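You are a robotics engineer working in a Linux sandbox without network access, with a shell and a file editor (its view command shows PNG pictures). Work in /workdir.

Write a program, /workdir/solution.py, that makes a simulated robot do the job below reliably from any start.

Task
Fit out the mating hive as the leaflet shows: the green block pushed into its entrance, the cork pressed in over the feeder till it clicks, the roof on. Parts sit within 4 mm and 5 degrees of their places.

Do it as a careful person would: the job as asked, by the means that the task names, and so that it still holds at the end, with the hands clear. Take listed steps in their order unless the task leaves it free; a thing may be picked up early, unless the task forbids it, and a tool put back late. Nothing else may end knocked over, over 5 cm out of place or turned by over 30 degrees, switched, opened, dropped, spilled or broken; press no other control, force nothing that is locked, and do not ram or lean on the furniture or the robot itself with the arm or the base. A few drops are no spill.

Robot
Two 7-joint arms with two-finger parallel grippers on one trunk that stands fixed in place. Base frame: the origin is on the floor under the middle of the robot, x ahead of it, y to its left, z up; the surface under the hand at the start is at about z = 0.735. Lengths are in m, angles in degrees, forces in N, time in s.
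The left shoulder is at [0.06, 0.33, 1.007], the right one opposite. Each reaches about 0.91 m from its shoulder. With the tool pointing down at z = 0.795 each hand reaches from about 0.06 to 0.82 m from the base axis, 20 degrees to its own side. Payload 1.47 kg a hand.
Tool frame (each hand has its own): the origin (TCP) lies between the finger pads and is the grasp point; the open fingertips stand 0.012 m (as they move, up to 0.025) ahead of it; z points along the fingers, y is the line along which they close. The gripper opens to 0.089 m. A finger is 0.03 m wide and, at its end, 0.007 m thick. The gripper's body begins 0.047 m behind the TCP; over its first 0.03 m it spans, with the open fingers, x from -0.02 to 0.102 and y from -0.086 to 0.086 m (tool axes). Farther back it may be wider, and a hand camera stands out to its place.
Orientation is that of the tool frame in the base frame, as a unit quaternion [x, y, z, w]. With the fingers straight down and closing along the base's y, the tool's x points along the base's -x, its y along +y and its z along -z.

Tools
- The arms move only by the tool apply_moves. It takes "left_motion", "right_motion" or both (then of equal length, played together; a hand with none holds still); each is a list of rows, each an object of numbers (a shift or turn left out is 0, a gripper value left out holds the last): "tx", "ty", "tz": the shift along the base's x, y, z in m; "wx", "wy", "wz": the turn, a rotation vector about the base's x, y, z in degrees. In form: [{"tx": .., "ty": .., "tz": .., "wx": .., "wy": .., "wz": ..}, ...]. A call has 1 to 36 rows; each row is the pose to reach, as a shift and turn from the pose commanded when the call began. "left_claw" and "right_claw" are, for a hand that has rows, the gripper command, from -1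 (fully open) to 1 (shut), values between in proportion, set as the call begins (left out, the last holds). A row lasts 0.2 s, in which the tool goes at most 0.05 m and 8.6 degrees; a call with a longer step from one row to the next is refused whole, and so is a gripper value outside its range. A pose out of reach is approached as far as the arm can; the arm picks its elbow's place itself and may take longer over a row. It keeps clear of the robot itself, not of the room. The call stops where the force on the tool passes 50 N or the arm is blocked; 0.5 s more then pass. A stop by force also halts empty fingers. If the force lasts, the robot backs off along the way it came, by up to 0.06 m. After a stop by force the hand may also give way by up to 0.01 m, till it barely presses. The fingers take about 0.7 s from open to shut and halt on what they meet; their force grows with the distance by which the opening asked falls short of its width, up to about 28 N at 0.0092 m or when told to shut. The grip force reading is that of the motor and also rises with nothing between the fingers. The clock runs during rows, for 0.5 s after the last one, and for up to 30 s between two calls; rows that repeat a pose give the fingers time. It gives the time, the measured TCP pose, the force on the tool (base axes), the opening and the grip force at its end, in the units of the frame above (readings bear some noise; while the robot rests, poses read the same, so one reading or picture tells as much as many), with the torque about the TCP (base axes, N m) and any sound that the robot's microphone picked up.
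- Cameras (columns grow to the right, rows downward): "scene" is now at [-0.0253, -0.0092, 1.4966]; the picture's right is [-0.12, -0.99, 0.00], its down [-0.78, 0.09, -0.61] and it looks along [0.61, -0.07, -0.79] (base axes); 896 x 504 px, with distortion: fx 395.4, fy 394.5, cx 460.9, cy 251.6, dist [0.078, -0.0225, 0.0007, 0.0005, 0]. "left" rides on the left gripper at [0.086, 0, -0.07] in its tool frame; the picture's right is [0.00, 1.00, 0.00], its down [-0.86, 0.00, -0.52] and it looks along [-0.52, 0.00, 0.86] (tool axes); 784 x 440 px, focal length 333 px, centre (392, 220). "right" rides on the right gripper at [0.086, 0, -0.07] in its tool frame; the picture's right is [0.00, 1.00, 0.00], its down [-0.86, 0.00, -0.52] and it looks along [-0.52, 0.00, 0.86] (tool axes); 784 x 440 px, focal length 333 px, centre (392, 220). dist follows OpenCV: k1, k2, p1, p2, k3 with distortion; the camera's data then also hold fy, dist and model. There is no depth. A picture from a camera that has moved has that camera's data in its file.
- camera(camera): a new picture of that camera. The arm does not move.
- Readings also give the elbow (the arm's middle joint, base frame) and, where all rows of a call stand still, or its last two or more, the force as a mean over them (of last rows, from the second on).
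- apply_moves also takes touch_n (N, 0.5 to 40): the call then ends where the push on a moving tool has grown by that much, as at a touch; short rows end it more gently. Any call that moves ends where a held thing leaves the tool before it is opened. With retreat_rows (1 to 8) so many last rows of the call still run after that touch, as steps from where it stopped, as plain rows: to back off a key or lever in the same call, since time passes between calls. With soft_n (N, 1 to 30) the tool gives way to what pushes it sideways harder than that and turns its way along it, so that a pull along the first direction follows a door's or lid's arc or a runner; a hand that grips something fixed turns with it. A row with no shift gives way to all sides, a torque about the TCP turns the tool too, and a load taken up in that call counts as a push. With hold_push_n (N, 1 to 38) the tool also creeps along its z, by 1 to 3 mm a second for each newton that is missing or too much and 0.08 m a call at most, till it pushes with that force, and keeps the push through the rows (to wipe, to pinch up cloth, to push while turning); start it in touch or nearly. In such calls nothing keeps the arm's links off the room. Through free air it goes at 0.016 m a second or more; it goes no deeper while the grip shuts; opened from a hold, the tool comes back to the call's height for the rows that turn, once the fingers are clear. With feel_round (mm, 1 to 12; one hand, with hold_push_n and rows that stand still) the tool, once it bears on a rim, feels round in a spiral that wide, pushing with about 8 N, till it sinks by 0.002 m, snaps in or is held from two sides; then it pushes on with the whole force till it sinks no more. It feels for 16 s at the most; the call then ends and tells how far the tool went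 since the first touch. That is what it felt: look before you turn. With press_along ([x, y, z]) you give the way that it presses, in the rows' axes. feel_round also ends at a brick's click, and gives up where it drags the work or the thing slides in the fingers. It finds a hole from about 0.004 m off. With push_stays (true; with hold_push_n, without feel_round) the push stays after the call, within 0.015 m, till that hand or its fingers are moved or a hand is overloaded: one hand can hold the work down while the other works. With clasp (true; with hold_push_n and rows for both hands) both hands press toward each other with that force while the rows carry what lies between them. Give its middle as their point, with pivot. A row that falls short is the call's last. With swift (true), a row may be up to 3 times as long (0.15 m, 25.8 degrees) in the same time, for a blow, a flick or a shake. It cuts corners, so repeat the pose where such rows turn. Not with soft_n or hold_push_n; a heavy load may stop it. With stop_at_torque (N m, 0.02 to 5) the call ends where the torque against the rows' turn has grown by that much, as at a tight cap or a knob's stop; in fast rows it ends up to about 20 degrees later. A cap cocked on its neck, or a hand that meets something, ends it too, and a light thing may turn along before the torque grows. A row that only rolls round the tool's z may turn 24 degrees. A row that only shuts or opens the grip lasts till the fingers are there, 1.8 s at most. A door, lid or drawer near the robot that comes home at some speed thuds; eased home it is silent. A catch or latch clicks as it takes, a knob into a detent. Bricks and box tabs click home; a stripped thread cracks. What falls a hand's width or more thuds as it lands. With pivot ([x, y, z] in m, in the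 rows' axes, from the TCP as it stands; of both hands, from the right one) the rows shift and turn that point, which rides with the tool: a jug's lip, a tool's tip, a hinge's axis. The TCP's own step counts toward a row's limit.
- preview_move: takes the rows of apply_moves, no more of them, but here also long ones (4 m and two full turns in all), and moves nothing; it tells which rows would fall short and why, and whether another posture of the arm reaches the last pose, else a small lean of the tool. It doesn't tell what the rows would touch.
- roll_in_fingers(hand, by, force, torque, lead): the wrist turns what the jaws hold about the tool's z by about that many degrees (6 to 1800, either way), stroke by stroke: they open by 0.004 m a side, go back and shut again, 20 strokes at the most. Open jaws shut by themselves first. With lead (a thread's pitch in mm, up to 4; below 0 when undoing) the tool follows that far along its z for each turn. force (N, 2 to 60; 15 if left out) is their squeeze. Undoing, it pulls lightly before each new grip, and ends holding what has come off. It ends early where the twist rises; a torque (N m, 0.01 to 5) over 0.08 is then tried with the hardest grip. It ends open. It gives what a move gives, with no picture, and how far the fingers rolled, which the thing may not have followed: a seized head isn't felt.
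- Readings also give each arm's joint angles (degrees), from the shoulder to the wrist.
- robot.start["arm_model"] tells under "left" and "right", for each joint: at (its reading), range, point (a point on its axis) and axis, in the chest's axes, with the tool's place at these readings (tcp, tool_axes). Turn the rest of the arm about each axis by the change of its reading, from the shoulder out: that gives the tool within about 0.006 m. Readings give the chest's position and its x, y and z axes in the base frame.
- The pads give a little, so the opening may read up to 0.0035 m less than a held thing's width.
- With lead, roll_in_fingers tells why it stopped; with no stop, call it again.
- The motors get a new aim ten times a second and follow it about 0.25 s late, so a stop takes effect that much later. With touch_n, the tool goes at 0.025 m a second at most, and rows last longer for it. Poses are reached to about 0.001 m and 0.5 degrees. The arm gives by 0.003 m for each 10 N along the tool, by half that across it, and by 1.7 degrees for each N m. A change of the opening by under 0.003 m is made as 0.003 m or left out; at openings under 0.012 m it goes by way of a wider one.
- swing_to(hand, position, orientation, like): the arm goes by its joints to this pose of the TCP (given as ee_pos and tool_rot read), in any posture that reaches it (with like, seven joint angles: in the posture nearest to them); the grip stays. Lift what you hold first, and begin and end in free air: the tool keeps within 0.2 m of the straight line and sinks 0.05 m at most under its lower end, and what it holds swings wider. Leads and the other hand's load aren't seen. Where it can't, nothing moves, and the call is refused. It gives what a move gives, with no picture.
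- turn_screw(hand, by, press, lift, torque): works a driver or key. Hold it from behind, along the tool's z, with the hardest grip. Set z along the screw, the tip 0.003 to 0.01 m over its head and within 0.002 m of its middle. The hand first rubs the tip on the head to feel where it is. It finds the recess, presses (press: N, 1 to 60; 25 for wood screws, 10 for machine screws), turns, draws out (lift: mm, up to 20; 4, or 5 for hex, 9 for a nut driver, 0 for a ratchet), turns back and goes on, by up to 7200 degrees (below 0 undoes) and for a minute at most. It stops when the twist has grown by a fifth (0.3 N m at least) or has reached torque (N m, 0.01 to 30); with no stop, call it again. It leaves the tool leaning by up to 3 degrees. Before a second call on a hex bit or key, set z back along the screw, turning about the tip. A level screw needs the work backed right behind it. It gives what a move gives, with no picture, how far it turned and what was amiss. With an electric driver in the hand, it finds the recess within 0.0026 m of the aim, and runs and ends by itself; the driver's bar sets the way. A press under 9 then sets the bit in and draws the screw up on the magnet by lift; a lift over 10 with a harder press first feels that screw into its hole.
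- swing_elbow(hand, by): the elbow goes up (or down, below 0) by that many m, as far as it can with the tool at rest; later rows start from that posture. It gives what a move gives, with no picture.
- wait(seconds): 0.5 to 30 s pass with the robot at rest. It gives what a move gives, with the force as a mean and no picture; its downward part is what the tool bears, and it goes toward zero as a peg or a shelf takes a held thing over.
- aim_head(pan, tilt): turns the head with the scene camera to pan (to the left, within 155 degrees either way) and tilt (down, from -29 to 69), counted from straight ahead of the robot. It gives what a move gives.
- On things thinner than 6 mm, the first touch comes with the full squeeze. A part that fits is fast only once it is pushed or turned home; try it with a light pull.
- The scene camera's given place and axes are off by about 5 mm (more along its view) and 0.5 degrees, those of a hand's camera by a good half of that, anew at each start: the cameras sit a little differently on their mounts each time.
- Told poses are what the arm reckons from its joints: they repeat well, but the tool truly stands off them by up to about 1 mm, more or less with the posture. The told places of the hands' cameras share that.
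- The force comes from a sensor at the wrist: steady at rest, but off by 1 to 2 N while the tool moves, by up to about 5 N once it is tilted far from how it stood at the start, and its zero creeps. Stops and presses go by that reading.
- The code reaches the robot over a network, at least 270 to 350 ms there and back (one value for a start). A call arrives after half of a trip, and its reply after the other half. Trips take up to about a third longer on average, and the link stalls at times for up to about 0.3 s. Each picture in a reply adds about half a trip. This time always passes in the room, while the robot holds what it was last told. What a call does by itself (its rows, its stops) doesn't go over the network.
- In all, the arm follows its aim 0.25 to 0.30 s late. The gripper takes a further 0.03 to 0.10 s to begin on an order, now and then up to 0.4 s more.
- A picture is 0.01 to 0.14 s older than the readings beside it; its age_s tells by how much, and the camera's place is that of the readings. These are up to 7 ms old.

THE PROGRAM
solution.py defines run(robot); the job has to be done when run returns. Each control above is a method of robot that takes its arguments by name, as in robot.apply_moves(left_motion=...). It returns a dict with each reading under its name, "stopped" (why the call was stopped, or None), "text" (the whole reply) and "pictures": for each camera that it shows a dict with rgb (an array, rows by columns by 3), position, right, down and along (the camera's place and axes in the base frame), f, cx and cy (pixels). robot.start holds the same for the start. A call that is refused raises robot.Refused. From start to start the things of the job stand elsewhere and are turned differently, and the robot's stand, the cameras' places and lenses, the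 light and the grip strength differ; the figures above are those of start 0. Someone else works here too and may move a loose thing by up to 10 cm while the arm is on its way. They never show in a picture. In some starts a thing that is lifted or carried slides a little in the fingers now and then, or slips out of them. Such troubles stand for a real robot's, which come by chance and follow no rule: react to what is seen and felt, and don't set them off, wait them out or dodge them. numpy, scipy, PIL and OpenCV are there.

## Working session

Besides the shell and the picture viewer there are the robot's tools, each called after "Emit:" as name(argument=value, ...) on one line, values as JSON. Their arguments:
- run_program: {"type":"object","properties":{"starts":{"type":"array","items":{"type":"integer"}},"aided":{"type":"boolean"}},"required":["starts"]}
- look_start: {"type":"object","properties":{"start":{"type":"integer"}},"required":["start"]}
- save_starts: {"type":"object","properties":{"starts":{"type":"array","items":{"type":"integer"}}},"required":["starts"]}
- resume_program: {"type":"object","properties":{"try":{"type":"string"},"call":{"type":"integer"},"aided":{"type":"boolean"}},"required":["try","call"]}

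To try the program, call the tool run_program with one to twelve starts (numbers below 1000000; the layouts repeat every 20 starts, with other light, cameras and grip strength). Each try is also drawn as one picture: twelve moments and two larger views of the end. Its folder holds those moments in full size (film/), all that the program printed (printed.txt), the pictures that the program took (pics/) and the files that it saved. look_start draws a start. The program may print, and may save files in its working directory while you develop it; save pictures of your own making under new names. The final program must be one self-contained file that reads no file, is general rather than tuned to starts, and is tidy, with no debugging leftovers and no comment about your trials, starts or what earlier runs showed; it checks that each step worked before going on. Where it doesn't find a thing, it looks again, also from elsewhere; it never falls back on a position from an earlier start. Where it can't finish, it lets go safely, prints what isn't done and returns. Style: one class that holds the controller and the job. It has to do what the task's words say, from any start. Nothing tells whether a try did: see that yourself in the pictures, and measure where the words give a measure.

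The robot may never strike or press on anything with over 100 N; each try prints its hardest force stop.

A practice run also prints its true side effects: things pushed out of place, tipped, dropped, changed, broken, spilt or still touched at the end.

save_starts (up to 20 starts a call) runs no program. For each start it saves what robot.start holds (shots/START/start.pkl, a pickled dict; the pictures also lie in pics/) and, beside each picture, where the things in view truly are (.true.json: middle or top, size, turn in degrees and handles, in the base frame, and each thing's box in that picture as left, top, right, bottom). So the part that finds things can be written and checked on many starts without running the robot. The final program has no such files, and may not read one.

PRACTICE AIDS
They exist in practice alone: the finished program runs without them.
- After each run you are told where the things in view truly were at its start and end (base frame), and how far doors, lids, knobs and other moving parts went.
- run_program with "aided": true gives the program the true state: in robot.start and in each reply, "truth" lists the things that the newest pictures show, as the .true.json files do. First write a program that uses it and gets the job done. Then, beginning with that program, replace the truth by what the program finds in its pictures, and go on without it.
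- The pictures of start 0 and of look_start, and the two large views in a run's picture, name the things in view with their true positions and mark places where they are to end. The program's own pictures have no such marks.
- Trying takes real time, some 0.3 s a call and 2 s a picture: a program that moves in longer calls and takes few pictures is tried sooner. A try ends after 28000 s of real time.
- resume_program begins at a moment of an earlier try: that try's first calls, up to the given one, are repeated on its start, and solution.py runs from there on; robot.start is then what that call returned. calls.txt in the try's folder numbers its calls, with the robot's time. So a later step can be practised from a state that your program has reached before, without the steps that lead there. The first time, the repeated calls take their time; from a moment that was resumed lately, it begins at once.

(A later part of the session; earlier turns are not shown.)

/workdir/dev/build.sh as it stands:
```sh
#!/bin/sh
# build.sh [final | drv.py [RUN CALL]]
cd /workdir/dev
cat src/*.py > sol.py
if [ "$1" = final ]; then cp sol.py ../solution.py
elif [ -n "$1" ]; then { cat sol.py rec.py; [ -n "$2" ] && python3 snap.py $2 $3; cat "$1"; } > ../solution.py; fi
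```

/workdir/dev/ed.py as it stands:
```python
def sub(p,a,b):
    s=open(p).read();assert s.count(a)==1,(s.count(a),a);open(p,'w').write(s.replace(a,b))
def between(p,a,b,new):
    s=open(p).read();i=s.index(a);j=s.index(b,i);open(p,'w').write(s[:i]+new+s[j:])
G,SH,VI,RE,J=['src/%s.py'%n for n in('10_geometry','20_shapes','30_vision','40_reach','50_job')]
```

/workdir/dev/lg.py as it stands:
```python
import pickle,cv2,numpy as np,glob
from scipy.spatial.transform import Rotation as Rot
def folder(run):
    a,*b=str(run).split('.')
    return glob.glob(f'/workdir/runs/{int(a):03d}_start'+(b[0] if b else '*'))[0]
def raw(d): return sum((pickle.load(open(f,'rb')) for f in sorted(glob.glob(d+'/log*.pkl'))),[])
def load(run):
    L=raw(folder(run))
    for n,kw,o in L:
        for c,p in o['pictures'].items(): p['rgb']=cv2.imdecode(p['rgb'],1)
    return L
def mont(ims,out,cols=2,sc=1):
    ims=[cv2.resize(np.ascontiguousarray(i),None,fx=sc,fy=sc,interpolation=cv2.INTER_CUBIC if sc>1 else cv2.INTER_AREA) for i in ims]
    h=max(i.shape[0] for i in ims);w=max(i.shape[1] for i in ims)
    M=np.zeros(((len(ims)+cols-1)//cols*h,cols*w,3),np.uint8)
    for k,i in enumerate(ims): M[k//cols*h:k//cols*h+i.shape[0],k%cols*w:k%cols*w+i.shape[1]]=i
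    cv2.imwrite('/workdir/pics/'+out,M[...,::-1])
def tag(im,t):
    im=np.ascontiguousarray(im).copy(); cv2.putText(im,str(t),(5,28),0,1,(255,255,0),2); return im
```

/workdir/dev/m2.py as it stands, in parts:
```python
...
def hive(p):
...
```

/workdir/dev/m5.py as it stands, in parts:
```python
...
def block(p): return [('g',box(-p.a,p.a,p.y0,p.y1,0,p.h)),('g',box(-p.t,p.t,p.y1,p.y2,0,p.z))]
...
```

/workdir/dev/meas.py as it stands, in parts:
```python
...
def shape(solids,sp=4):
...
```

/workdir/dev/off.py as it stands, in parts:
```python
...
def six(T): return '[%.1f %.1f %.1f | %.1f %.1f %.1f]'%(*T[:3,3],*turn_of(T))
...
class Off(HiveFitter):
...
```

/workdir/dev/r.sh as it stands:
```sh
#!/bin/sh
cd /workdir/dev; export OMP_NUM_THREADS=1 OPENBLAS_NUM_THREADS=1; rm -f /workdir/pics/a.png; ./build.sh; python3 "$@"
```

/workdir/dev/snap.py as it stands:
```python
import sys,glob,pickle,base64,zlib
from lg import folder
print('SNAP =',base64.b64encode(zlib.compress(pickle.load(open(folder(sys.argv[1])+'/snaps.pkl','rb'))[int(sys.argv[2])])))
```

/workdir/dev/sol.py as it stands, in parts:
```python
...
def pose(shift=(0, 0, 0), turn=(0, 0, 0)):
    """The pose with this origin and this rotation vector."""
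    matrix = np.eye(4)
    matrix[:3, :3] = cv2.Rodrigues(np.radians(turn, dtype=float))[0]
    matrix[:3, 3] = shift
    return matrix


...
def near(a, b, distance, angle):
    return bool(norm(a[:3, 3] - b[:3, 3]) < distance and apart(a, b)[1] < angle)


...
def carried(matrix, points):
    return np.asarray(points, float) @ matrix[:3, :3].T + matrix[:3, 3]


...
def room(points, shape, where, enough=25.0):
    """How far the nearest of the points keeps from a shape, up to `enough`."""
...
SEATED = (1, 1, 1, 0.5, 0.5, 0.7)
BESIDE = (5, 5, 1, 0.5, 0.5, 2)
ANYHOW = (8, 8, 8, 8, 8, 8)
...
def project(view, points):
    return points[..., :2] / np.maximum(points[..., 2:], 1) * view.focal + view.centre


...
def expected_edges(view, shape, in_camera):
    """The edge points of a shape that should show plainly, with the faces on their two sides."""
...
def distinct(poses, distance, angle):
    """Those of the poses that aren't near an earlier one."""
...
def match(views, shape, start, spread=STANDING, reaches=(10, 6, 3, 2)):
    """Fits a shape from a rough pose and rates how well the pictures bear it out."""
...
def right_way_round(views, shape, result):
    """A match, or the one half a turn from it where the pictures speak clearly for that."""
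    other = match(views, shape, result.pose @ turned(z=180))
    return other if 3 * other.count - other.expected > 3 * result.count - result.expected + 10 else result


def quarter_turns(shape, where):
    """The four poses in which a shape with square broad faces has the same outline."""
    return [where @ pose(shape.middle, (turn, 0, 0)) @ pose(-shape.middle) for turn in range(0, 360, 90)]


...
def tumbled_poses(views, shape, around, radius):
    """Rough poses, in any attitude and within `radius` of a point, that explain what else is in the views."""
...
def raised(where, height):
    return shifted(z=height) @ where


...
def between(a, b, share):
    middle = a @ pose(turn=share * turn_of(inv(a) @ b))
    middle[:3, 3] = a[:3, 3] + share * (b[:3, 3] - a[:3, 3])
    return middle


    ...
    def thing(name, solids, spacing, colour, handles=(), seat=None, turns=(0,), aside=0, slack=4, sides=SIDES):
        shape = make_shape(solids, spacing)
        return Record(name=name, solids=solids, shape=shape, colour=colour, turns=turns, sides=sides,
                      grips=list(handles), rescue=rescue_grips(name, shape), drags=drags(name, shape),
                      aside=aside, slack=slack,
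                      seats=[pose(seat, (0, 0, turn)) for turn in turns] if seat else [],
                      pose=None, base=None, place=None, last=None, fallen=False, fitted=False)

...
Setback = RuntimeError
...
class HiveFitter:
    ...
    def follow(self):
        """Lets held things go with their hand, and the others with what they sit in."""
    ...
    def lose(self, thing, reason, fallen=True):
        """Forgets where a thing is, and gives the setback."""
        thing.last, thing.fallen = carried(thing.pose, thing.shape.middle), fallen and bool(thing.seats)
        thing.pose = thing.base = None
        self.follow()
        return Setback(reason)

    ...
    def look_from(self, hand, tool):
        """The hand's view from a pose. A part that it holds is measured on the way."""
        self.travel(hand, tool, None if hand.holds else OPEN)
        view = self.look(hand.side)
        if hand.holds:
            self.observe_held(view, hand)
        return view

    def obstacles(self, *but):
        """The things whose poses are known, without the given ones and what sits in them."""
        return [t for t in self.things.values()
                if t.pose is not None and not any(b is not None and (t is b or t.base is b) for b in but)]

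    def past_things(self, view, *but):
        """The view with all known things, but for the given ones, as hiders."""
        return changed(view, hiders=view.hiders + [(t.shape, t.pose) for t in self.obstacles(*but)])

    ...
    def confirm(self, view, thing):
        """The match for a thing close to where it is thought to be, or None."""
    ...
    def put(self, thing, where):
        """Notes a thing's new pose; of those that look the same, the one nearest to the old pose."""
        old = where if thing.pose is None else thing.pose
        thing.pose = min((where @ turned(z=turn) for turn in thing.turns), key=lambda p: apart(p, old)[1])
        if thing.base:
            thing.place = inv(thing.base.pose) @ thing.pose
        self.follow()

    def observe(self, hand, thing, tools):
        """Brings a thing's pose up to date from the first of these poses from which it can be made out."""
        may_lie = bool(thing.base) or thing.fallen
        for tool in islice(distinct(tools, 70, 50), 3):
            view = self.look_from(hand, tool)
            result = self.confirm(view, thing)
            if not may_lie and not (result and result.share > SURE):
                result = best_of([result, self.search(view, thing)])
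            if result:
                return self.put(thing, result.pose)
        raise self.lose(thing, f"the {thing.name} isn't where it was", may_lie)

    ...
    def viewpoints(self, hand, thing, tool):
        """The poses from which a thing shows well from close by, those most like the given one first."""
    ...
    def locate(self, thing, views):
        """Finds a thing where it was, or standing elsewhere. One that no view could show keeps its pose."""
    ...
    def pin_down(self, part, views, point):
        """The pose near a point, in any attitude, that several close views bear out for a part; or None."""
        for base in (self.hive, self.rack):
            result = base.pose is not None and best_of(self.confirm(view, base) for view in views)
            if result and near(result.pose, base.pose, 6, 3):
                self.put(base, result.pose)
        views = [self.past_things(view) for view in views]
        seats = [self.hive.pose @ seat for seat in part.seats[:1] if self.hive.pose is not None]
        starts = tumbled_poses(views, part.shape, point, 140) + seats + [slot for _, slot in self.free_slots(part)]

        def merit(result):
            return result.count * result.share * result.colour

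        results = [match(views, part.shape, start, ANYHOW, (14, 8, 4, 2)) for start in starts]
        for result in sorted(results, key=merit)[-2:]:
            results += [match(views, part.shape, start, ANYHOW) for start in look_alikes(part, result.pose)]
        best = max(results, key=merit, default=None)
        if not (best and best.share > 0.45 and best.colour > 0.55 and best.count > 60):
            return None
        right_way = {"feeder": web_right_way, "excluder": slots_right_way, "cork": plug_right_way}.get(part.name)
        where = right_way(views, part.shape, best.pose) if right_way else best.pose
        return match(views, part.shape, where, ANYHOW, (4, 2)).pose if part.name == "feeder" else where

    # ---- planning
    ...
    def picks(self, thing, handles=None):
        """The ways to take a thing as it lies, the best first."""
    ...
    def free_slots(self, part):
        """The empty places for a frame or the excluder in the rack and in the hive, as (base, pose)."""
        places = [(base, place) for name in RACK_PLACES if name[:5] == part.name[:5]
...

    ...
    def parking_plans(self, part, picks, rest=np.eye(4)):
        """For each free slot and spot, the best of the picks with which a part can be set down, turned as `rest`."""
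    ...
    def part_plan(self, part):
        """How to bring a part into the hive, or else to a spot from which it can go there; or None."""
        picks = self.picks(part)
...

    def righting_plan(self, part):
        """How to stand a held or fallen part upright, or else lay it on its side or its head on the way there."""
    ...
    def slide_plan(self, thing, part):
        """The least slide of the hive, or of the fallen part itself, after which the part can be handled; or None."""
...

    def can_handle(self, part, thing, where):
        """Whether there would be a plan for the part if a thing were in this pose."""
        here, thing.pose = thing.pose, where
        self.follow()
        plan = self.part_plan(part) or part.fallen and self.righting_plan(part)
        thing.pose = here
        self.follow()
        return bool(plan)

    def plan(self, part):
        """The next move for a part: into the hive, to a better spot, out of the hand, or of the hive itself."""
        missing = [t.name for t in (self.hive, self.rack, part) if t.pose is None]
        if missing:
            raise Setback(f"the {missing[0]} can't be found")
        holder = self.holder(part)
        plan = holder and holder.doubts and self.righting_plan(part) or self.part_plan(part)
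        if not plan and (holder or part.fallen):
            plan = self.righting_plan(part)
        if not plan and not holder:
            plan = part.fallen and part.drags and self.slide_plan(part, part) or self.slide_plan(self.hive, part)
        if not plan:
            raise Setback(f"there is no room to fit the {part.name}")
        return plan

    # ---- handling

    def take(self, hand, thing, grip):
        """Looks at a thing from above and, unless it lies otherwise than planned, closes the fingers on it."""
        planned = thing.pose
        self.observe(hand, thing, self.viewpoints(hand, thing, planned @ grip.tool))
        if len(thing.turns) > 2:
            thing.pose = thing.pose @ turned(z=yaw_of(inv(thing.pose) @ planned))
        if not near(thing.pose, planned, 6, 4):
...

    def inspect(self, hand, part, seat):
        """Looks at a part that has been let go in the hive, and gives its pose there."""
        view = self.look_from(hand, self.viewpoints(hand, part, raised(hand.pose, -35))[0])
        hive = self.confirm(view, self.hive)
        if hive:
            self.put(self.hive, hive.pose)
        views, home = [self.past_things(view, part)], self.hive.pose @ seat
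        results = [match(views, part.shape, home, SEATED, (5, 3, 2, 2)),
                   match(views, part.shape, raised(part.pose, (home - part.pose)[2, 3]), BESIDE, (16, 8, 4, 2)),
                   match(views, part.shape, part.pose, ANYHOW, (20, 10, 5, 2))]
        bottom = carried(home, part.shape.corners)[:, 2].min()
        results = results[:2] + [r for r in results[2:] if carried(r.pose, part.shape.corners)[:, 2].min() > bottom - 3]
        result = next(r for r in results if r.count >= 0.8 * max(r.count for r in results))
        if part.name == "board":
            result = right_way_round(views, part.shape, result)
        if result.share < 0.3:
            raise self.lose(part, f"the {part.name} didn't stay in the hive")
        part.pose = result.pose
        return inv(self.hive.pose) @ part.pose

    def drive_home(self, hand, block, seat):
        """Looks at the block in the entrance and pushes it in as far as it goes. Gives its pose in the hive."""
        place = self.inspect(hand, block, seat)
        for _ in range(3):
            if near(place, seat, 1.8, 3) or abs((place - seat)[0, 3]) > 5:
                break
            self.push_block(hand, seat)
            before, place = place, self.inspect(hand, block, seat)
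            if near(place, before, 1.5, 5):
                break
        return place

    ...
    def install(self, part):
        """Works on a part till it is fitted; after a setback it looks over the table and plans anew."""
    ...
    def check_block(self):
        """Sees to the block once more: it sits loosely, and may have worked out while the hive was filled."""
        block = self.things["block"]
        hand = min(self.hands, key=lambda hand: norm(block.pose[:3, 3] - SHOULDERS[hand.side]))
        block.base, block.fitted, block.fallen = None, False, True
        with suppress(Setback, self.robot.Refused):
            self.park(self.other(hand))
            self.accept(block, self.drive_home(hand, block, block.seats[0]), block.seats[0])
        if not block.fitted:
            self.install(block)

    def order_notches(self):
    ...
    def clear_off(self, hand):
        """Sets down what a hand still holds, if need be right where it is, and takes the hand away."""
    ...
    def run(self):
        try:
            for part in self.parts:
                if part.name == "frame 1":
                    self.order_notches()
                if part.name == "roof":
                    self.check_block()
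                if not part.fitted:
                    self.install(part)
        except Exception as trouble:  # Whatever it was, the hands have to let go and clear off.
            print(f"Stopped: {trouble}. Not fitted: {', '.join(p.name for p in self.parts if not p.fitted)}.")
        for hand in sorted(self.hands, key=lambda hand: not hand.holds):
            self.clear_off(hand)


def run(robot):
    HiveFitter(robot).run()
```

View /workdir/pics/x.png

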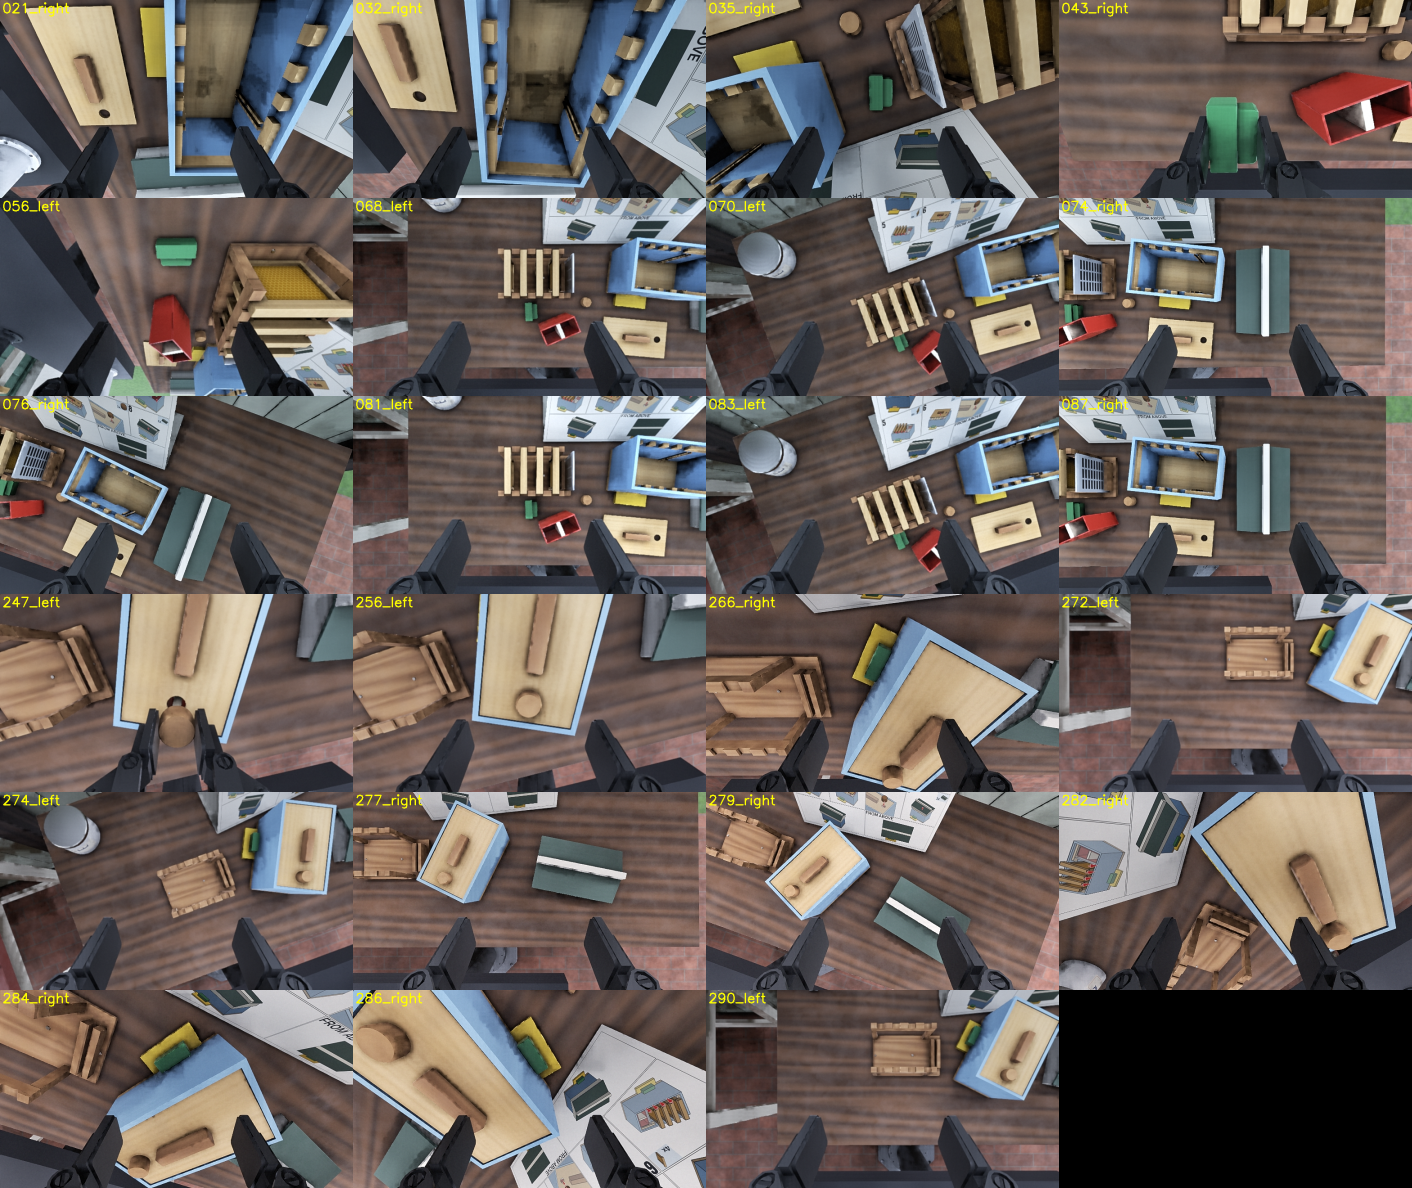

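```bash
cd /workdir/dev; cat > x.py <<'E'
from off import *
import time
from lg import mont
J=Off('/workdir/runs/052_start176')
for t in J.parts:
    if t.name not in('roof',): t.base=J.hive;t.place=t.seats[0]
J.hive.pose=None;J.follow()
vs=[J.v(n) for n in(272,274,277,279)]
J.locate(J.hive,vs);print(six(J.hive.pose))
b=J.things['block'];seat=b.seats[0];ims=[]
for n in(266,272,274,284,286):
    v=J.v(n);r=J.confirm(v,J.hive);print(n,'hive',r and (round(r.share,2),six(r.pose)))
    if r: J.put(J.hive,r.pose)
    views,home=[J.past_things(v,b)],J.hive.pose@seat
    for r in (match(views,b.shape,home,SEATED,(5,3,2,2)),match(views,b.shape,home,BESIDE,(16,8,4,2)),match(views,b.shape,home,ANYHOW,(20,10,5,2))):
        print('   %.2f %d %.2f'%(r.share,r.count,r.colour),six(inv(seat)@inv(J.hive.pose)@r.pose))
    m=project(v,carried(inv(v.pose),carried(home,b.shape.middle))).astype(int);m=np.clip(m,60,v.size-61)
    im=cv2.resize(np.clip(v.rgb*1.5,0,255).astype(np.uint8)[m[1]-60:m[1]+60,m[0]-60:m[0]+60],None,fx=2.5,fy=2.5,interpolation=cv2.INTER_CUBIC)
    for p in expected_edges(views[0],b.shape,inv(v.pose)@home).pixels: cv2.circle(im,tuple(((p-m+60.5)*2.5).astype(int)),1,(255,0,0),-1)
    ims.append(im)
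mont(ims,'x.png',5)
J=Off('/workdir/runs/052_start161')
vs=[J.v(n) for n in(68,70,74,76)];b=J.things['block']
for t in(J.hive,b): t.pose=None;J.follow();J.locate(t,vs)
print(six(b.pose),len(J.picks(b)))
for nm in('feeder','cork','frame 3'):
    t=J.things[nm];p=t.pose;t.pose=None;t0=time.process_time();print(nm,len(J.picks(b)),bool(J.part_plan(b)),time.process_time()-t0);t.pose=p
import pickle;pickle.dump({n:t.pose for n,t in J.things.items()},open('p161.pkl','wb'))
E
./r.sh x.py
```

```text
[572.1 -158.6 736.1 | 0.0 -0.0 153.4]
266 hive (np.float64(0.7), '[572.5 -158.4 736.1 | 0.0 -0.0 153.4]')
   0.25 31 0.80 [-0.1 0.8 -0.0 | 0.1 0.0 -0.0]
   0.23 29 0.79 [-0.1 0.9 -0.0 | 0.0 0.0 -0.3]
   0.56 22 0.81 [0.4 0.6 -1.5 | 0.8 2.4 -0.7]
272 hive (np.float64(0.62), '[571.6 -157.4 736.7 | 0.1 0.0 153.2]')
   0.66 82 0.72 [0.5 -0.1 -0.4 | 0.1 0.0 -0.0]
   0.38 44 0.80 [0.4 6.6 0.1 | 0.0 0.0 0.5]
   0.77 49 0.72 [0.5 0.2 -0.5 | 1.9 0.2 0.7]
274 hive (np.float64(0.71), '[572.1 -157.2 737.2 | 0.0 0.0 153.2]')
   0.64 81 0.69 [0.4 -0.3 -0.3 | 0.1 0.0 0.0]
   0.73 93 0.69 [1.2 -0.5 -0.1 | 0.0 -0.0 -0.2]
   0.68 85 0.70 [0.9 0.5 -0.6 | 2.2 -0.4 -0.9]
284 hive (np.float64(0.75), '[572.5 -158.5 735.8 | 0.1 -0.0 153.4]')
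   0.42 42 0.77 [0.3 0.2 0.1 | 0.0 -0.0 0.1]
   0.49 51 0.78 [0.3 0.1 -0.1 | 0.0 -0.0 0.9]
   0.67 32 0.78 [-0.0 0.4 0.2 | 1.4 1.2 1.2]
286 hive (np.float64(0.73), '[572.1 -158.4 735.3 | 0.1 -0.0 153.5]')
   0.44 52 0.78 [0.6 1.1 -0.2 | 0.1 -0.0 0.2]
   0.44 51 0.78 [0.8 1.4 -0.0 | 0.1 -0.0 1.0]
   0.81 21 0.76 [0.4 -0.2 -1.7 | 0.5 -2.6 2.0]
[419.7 180.2 735.0 | 0.0 -0.0 -177.7] 0
feeder 2 True 2.2452562690000093
cork 0 False 1.1915250800000052
frame 3 0 False 1.171518919999997
```

View /workdir/pics/x.png

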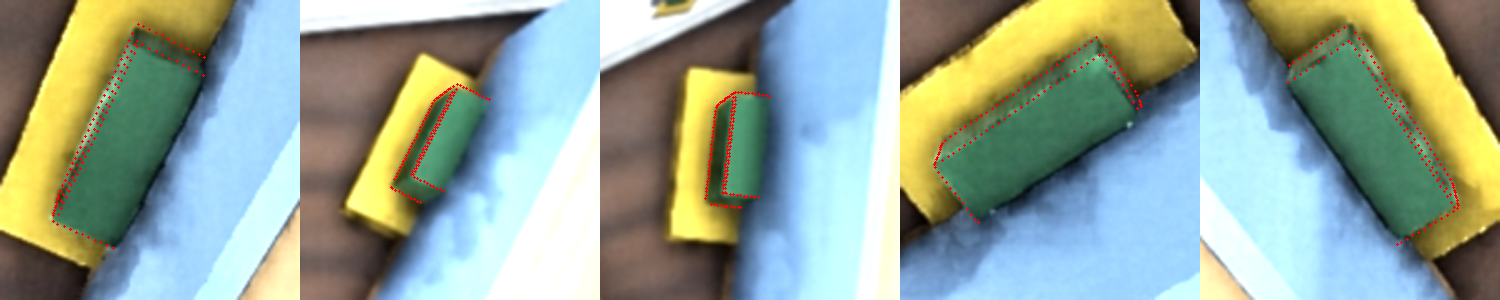

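```bash
cd /workdir/dev; python3 - <<'E'
from ed import *
sub(J,'''    def obstacles(self, *but):''','''    def glimpses(self, hand, tools):
        """The view from the first of these poses and, while more are asked for, from two that differ from it."""
        return (self.look_from(hand, tool) for tool in islice(distinct(tools, 70, 50), 3))

    def obstacles(self, *but):''')
sub(J,'''        for tool in islice(distinct(tools, 70, 50), 3):
            view = self.look_from(hand, tool)
            result = self.confirm(view, thing)''','''        for view in self.glimpses(hand, tools):
            result = self.confirm(view, thing)''')
between(J,'    def inspect(','    def drive_home','''    def inspect(self, hand, part, seat):
        """Looks at a part that has been let go in the hive, and gives its pose there."""
        for view in self.glimpses(hand, self.viewpoints(hand, part, raised(hand.pose, -35))):
            hive = self.confirm(view, self.hive)
            if hive:
                self.put(self.hive, hive.pose)
            result = match_near_seat([self.past_things(view, part)], part, part.pose, self.hive.pose @ seat)
            if result.share >= 0.3:
                part.pose = result.pose
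                return inv(self.hive.pose) @ part.pose
        raise self.lose(part, f"the {part.name} didn't stay in the hive")

''')
sub(VI,'def quarter_turns(','''def match_near_seat(views, part, where, seat):
    """The match for a part in its seat, unless the pictures speak clearly for a pose beside it or askew."""
    results = [match(views, part.shape, seat, SEATED, (5, 3, 2, 2)),
               match(views, part.shape, raised(where, (seat - where)[2, 3]), BESIDE, (16, 8, 4, 2)),
               match(views, part.shape, where, ANYHOW, (20, 10, 5, 2))]
    bottom = carried(seat, part.shape.corners)[:, 2].min()
    results = results[:2] + [r for r in results[2:] if carried(r.pose, part.shape.corners)[:, 2].min() > bottom - 3]
    result = next(r for r in results if r.count >= 0.8 * max(r.count for r in results))
    return right_way_round(views, part.shape, result) if part.name == "board" else result


def quarter_turns(''')
sub(J,'''        seats = [self.hive.pose @ seat for seat in part.seats[:1] if self.hive.pose is not None]
        starts = tumbled_poses(views, part.shape, point, 140) + seats + [slot for _, slot in self.free_slots(part)]
''','''        seats = [self.hive.pose @ seat for seat in part.seats if self.hive.pose is not None]
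        starts = tumbled_poses(views, part.shape, point, 140) + seats[:1] + [slot for _, slot in self.free_slots(part)]
''')
sub(J,'''        return match(views, part.shape, where, ANYHOW, (4, 2)).pose if part.name == "feeder" else where
''','''        for seat in seats:
            if near(where, seat, 6, 10):
                return match_near_seat(views, part, where, seat).pose
        return match(views, part.shape, where, ANYHOW, (4, 2)).pose if part.name == "feeder" else where
''')
sub(J,'''    def can_handle(self, part, thing, where):
        """Whether there would be a plan for the part if a thing were in this pose."""''','''    def clearing_plan(self, part):
        """How to put away another part that is in a hand, or that stands in the way of this one; or None."""
        loose = [t for t in self.obstacles(part) if t.seats and not t.base]
        hindering = (t for t in loose if near(t.pose, part.pose, 250, 181) and self.can_handle(part, t, None))
        for other in [t for t in loose if self.holder(t)] or hindering:
            plans = (p for p in self.parking_plans(other, self.picks(other)) if not near(p.spot, part.pose, 130, 181))
            for plan in islice(plans, 10):
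                if self.holder(other) or self.can_handle(part, other, plan.spot):
                    return plan
        return None

    def can_handle(self, part, thing, where):
        """Whether there would be a plan for the part if a thing were in this pose, or gone."""''')
between(J,'    def plan(self, part):','    # ---- handling','''    def plan(self, part):
        """The next move for a part: into the hive, to a better spot or out of the hand; or a move that makes room."""
        missing = [t.name for t in (self.hive, self.rack, part) if t.pose is None]
        if missing:
            raise Setback(f"the {missing[0]} can't be found")
        holder, plan = self.holder(part), None
        if holder or not any(hand.holds for hand in self.hands):
            plan = holder and holder.doubts and self.righting_plan(part) or self.part_plan(part)
            if not plan and (holder or part.fallen):
                plan = self.righting_plan(part)
            if not plan and not holder:
                plan = part.fallen and part.drags and self.slide_plan(part, part) or self.slide_plan(self.hive, part)
        plan = plan or not holder and self.clearing_plan(part)
        if not plan:
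            raise Setback(f"there is no room to fit the {part.name}")
        return plan

''')
sub(J,'''        if not block.fitted:
            self.install(block)
''','''        with suppress(Setback, self.robot.Refused):
            if not block.fitted:
                self.install(block)
''')
between(J,'''            print(f"Stopped: {trouble}. Not''','''

def run(robot)''','''            print(f"Stopped: {trouble}.")
        for hand in sorted(self.hands, key=lambda hand: not hand.holds):
            self.clear_off(hand)
        if not all(part.fitted for part in self.parts):
            print(f"Not fitted: {', '.join(part.name for part in self.parts if not part.fitted)}.")
''')
E
./build.sh; awk 'length>120' sol.py; cat > x.py <<'E'
from off import *
import time,pickle
J=Off('/workdir/runs/052_start176')
for t in J.parts:
    if t.name not in('roof',): t.base=J.hive;t.place=t.seats[0]
J.hive.pose=None;J.follow()
J.locate(J.hive,[J.v(n) for n in(272,274,277,279)])
b=J.things['block'];seat=b.seats[0];pt=carried(b.pose,b.shape.middle);b.base=b.pose=None
P=J.pin_down(b,[J.v(n) for n in(282,284,286)],pt);print(six(inv(seat)@inv(J.hive.pose)@P))
J=Off('/workdir/runs/052_start161')
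for n,p in pickle.load(open('p161.pkl','rb')).items(): J.things[n].pose=p
b=J.things['block']
for k in range(3):
    t0=time.process_time();p=J.plan(b);print(p.thing.name,p.hand.side,p.cost,p.spot is not None and six(p.spot),time.process_time()-t0)
    if p.spot is None: break
    p.thing.pose=p.spot;J.follow()
E
./r.sh x.py
```

```text
[0.4 6.2 2.5 | 20.3 4.4 0.6]
feeder right 1.0267397518357635 [380.0 20.0 735.0 | 0.0 0.0 0.0] 22.705599773000003
block right 6.455573073406532 [380.0 180.0 735.0 | -0.0 -0.0 -135.0] 2.8619725089999974
block right 2.530672739601994 False 0.8930397899999889
```

```bash
cd /workdir/dev && cat x.py && grep -n "def pin_down" -A48 src/*.py
```

```text
from off import *
import time,pickle
J=Off('/workdir/runs/052_start176')
for t in J.parts:
    if t.name not in('roof',): t.base=J.hive;t.place=t.seats[0]
J.hive.pose=None;J.follow()
J.locate(J.hive,[J.v(n) for n in(272,274,277,279)])
b=J.things['block'];seat=b.seats[0];pt=carried(b.pose,b.shape.middle);b.base=b.pose=None
P=J.pin_down(b,[J.v(n) for n in(282,284,286)],pt);print(six(inv(seat)@inv(J.hive.pose)@P))
J=Off('/workdir/runs/052_start161')
for n,p in pickle.load(open('p161.pkl','rb')).items(): J.things[n].pose=p
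b=J.things['block']
for k in range(3):
    t0=time.process_time();p=J.plan(b);print(p.thing.name,p.hand.side,p.cost,p.spot is not None and six(p.spot),time.process_time()-t0)
    if p.spot is None: break
    p.thing.pose=p.spot;J.follow()
src/50_job.py:427:    def pin_down(self, part, views, point):
src/50_job.py-428-        """The pose near a point, in any attitude, that several close views bear out for a part; or None."""
src/50_job.py-429-        for base in (self.hive, self.rack):
src/50_job.py-430-            result = base.pose is not None and best_of(self.confirm(view, base) for view in views)
src/50_job.py-431-            if result and near(result.pose, base.pose, 6, 3):
src/50_job.py-432-                self.put(base, result.pose)
src/50_job.py-433-        views = [self.past_things(view) for view in views]
src/50_job.py-434-        seats = [self.hive.pose @ seat for seat in part.seats if self.hive.pose is not None]
src/50_job.py-435-        starts = tumbled_poses(views, part.shape, point, 140) + seats[:1] + [slot for _, slot in self.free_slots(part)]
src/50_job.py-436-
src/50_job.py-437-        def merit(result):
src/50_job.py-438-            return result.count * result.share * result.colour
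src/50_job.py-439-
src/50_job.py-440-        results = [match(views, part.shape, start, ANYHOW, (14, 8, 4, 2)) for start in starts]
src/50_job.py-441-        for result in sorted(results, key=merit)[-2:]:
src/50_job.py-442-            results += [match(views, part.shape, start, ANYHOW) for start in look_alikes(part, result.pose)]
src/50_job.py-443-        best = max(results, key=merit, default=None)
src/50_job.py-444-        if not (best and best.share > 0.45 and best.colour > 0.55 and best.count > 60):
src/50_job.py-445-            return None
src/50_job.py-446-        right_way = {"feeder": web_right_way, "excluder": slots_right_way, "cork": plug_right_way}.get(part.name)
src/50_job.py-447-        where = right_way(views, part.shape, best.pose) if right_way else best.pose
src/50_job.py-448-        for seat in seats:
src/50_job.py-449-            if near(where, seat, 6, 10):
src/50_job.py-450-                return match_near_seat(views, part, where, seat).pose
src/50_job.py-451-        return match(views, part.shape, where, ANYHOW, (4, 2)).pose if part.name == "feeder" else where
src/50_job.py-452-
src/50_job.py-453-    # ---- planning
src/50_job.py-454-
src/50_job.py-455-    @staticmethod
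src/50_job.py-456-    def spare_room(tool, opening, obstacles):
src/50_job.py-457-        """The room that the hand has to spare in this pose; below 0 it is too near something."""
src/50_job.py-458-        spare = 8.0
src/50_job.py-459-        for points, margin in ((finger_shape(round(opening)).points, 0.8), (wrist_points(), 4)):
src/50_job.py-460-            points = carried(tool, points)
src/50_job.py-461-            spare = min([spare, points[:, 2].min() - TABLE - margin]
src/50_job.py-462-                        + [room(points, t.shape, t.pose, 14) - margin for t in obstacles])
src/50_job.py-463-            if spare < 0:
src/50_job.py-464-                break
src/50_job.py-465-        return spare
src/50_job.py-466-
src/50_job.py-467-    def effort(self, hand, tools, top, opening, obstacles):
src/50_job.py-468-        """The cost of working in these tool poses after coming down from `top`; infinite where it can't be done."""
src/50_job.py-469-        snags = sum(any(near(snag, tool, 20, 12) for tool in tools) for snag in self.snags)
src/50_job.py-470-        cost, spare = max(strain(hand.side, tool) for tool in tools + [top]) + (0, 4, np.inf)[min(snags, 2)], np.inf
src/50_job.py-471-        for tool in tools:
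src/50_job.py-472-            if cost == np.inf or spare < 0:
src/50_job.py-473-                return np.inf
src/50_job.py-474-            spare = min(spare, self.spare_room(tool, opening, obstacles))
src/50_job.py-475-        return cost + 2 / (1 + spare) if spare >= 0 else np.inf
```

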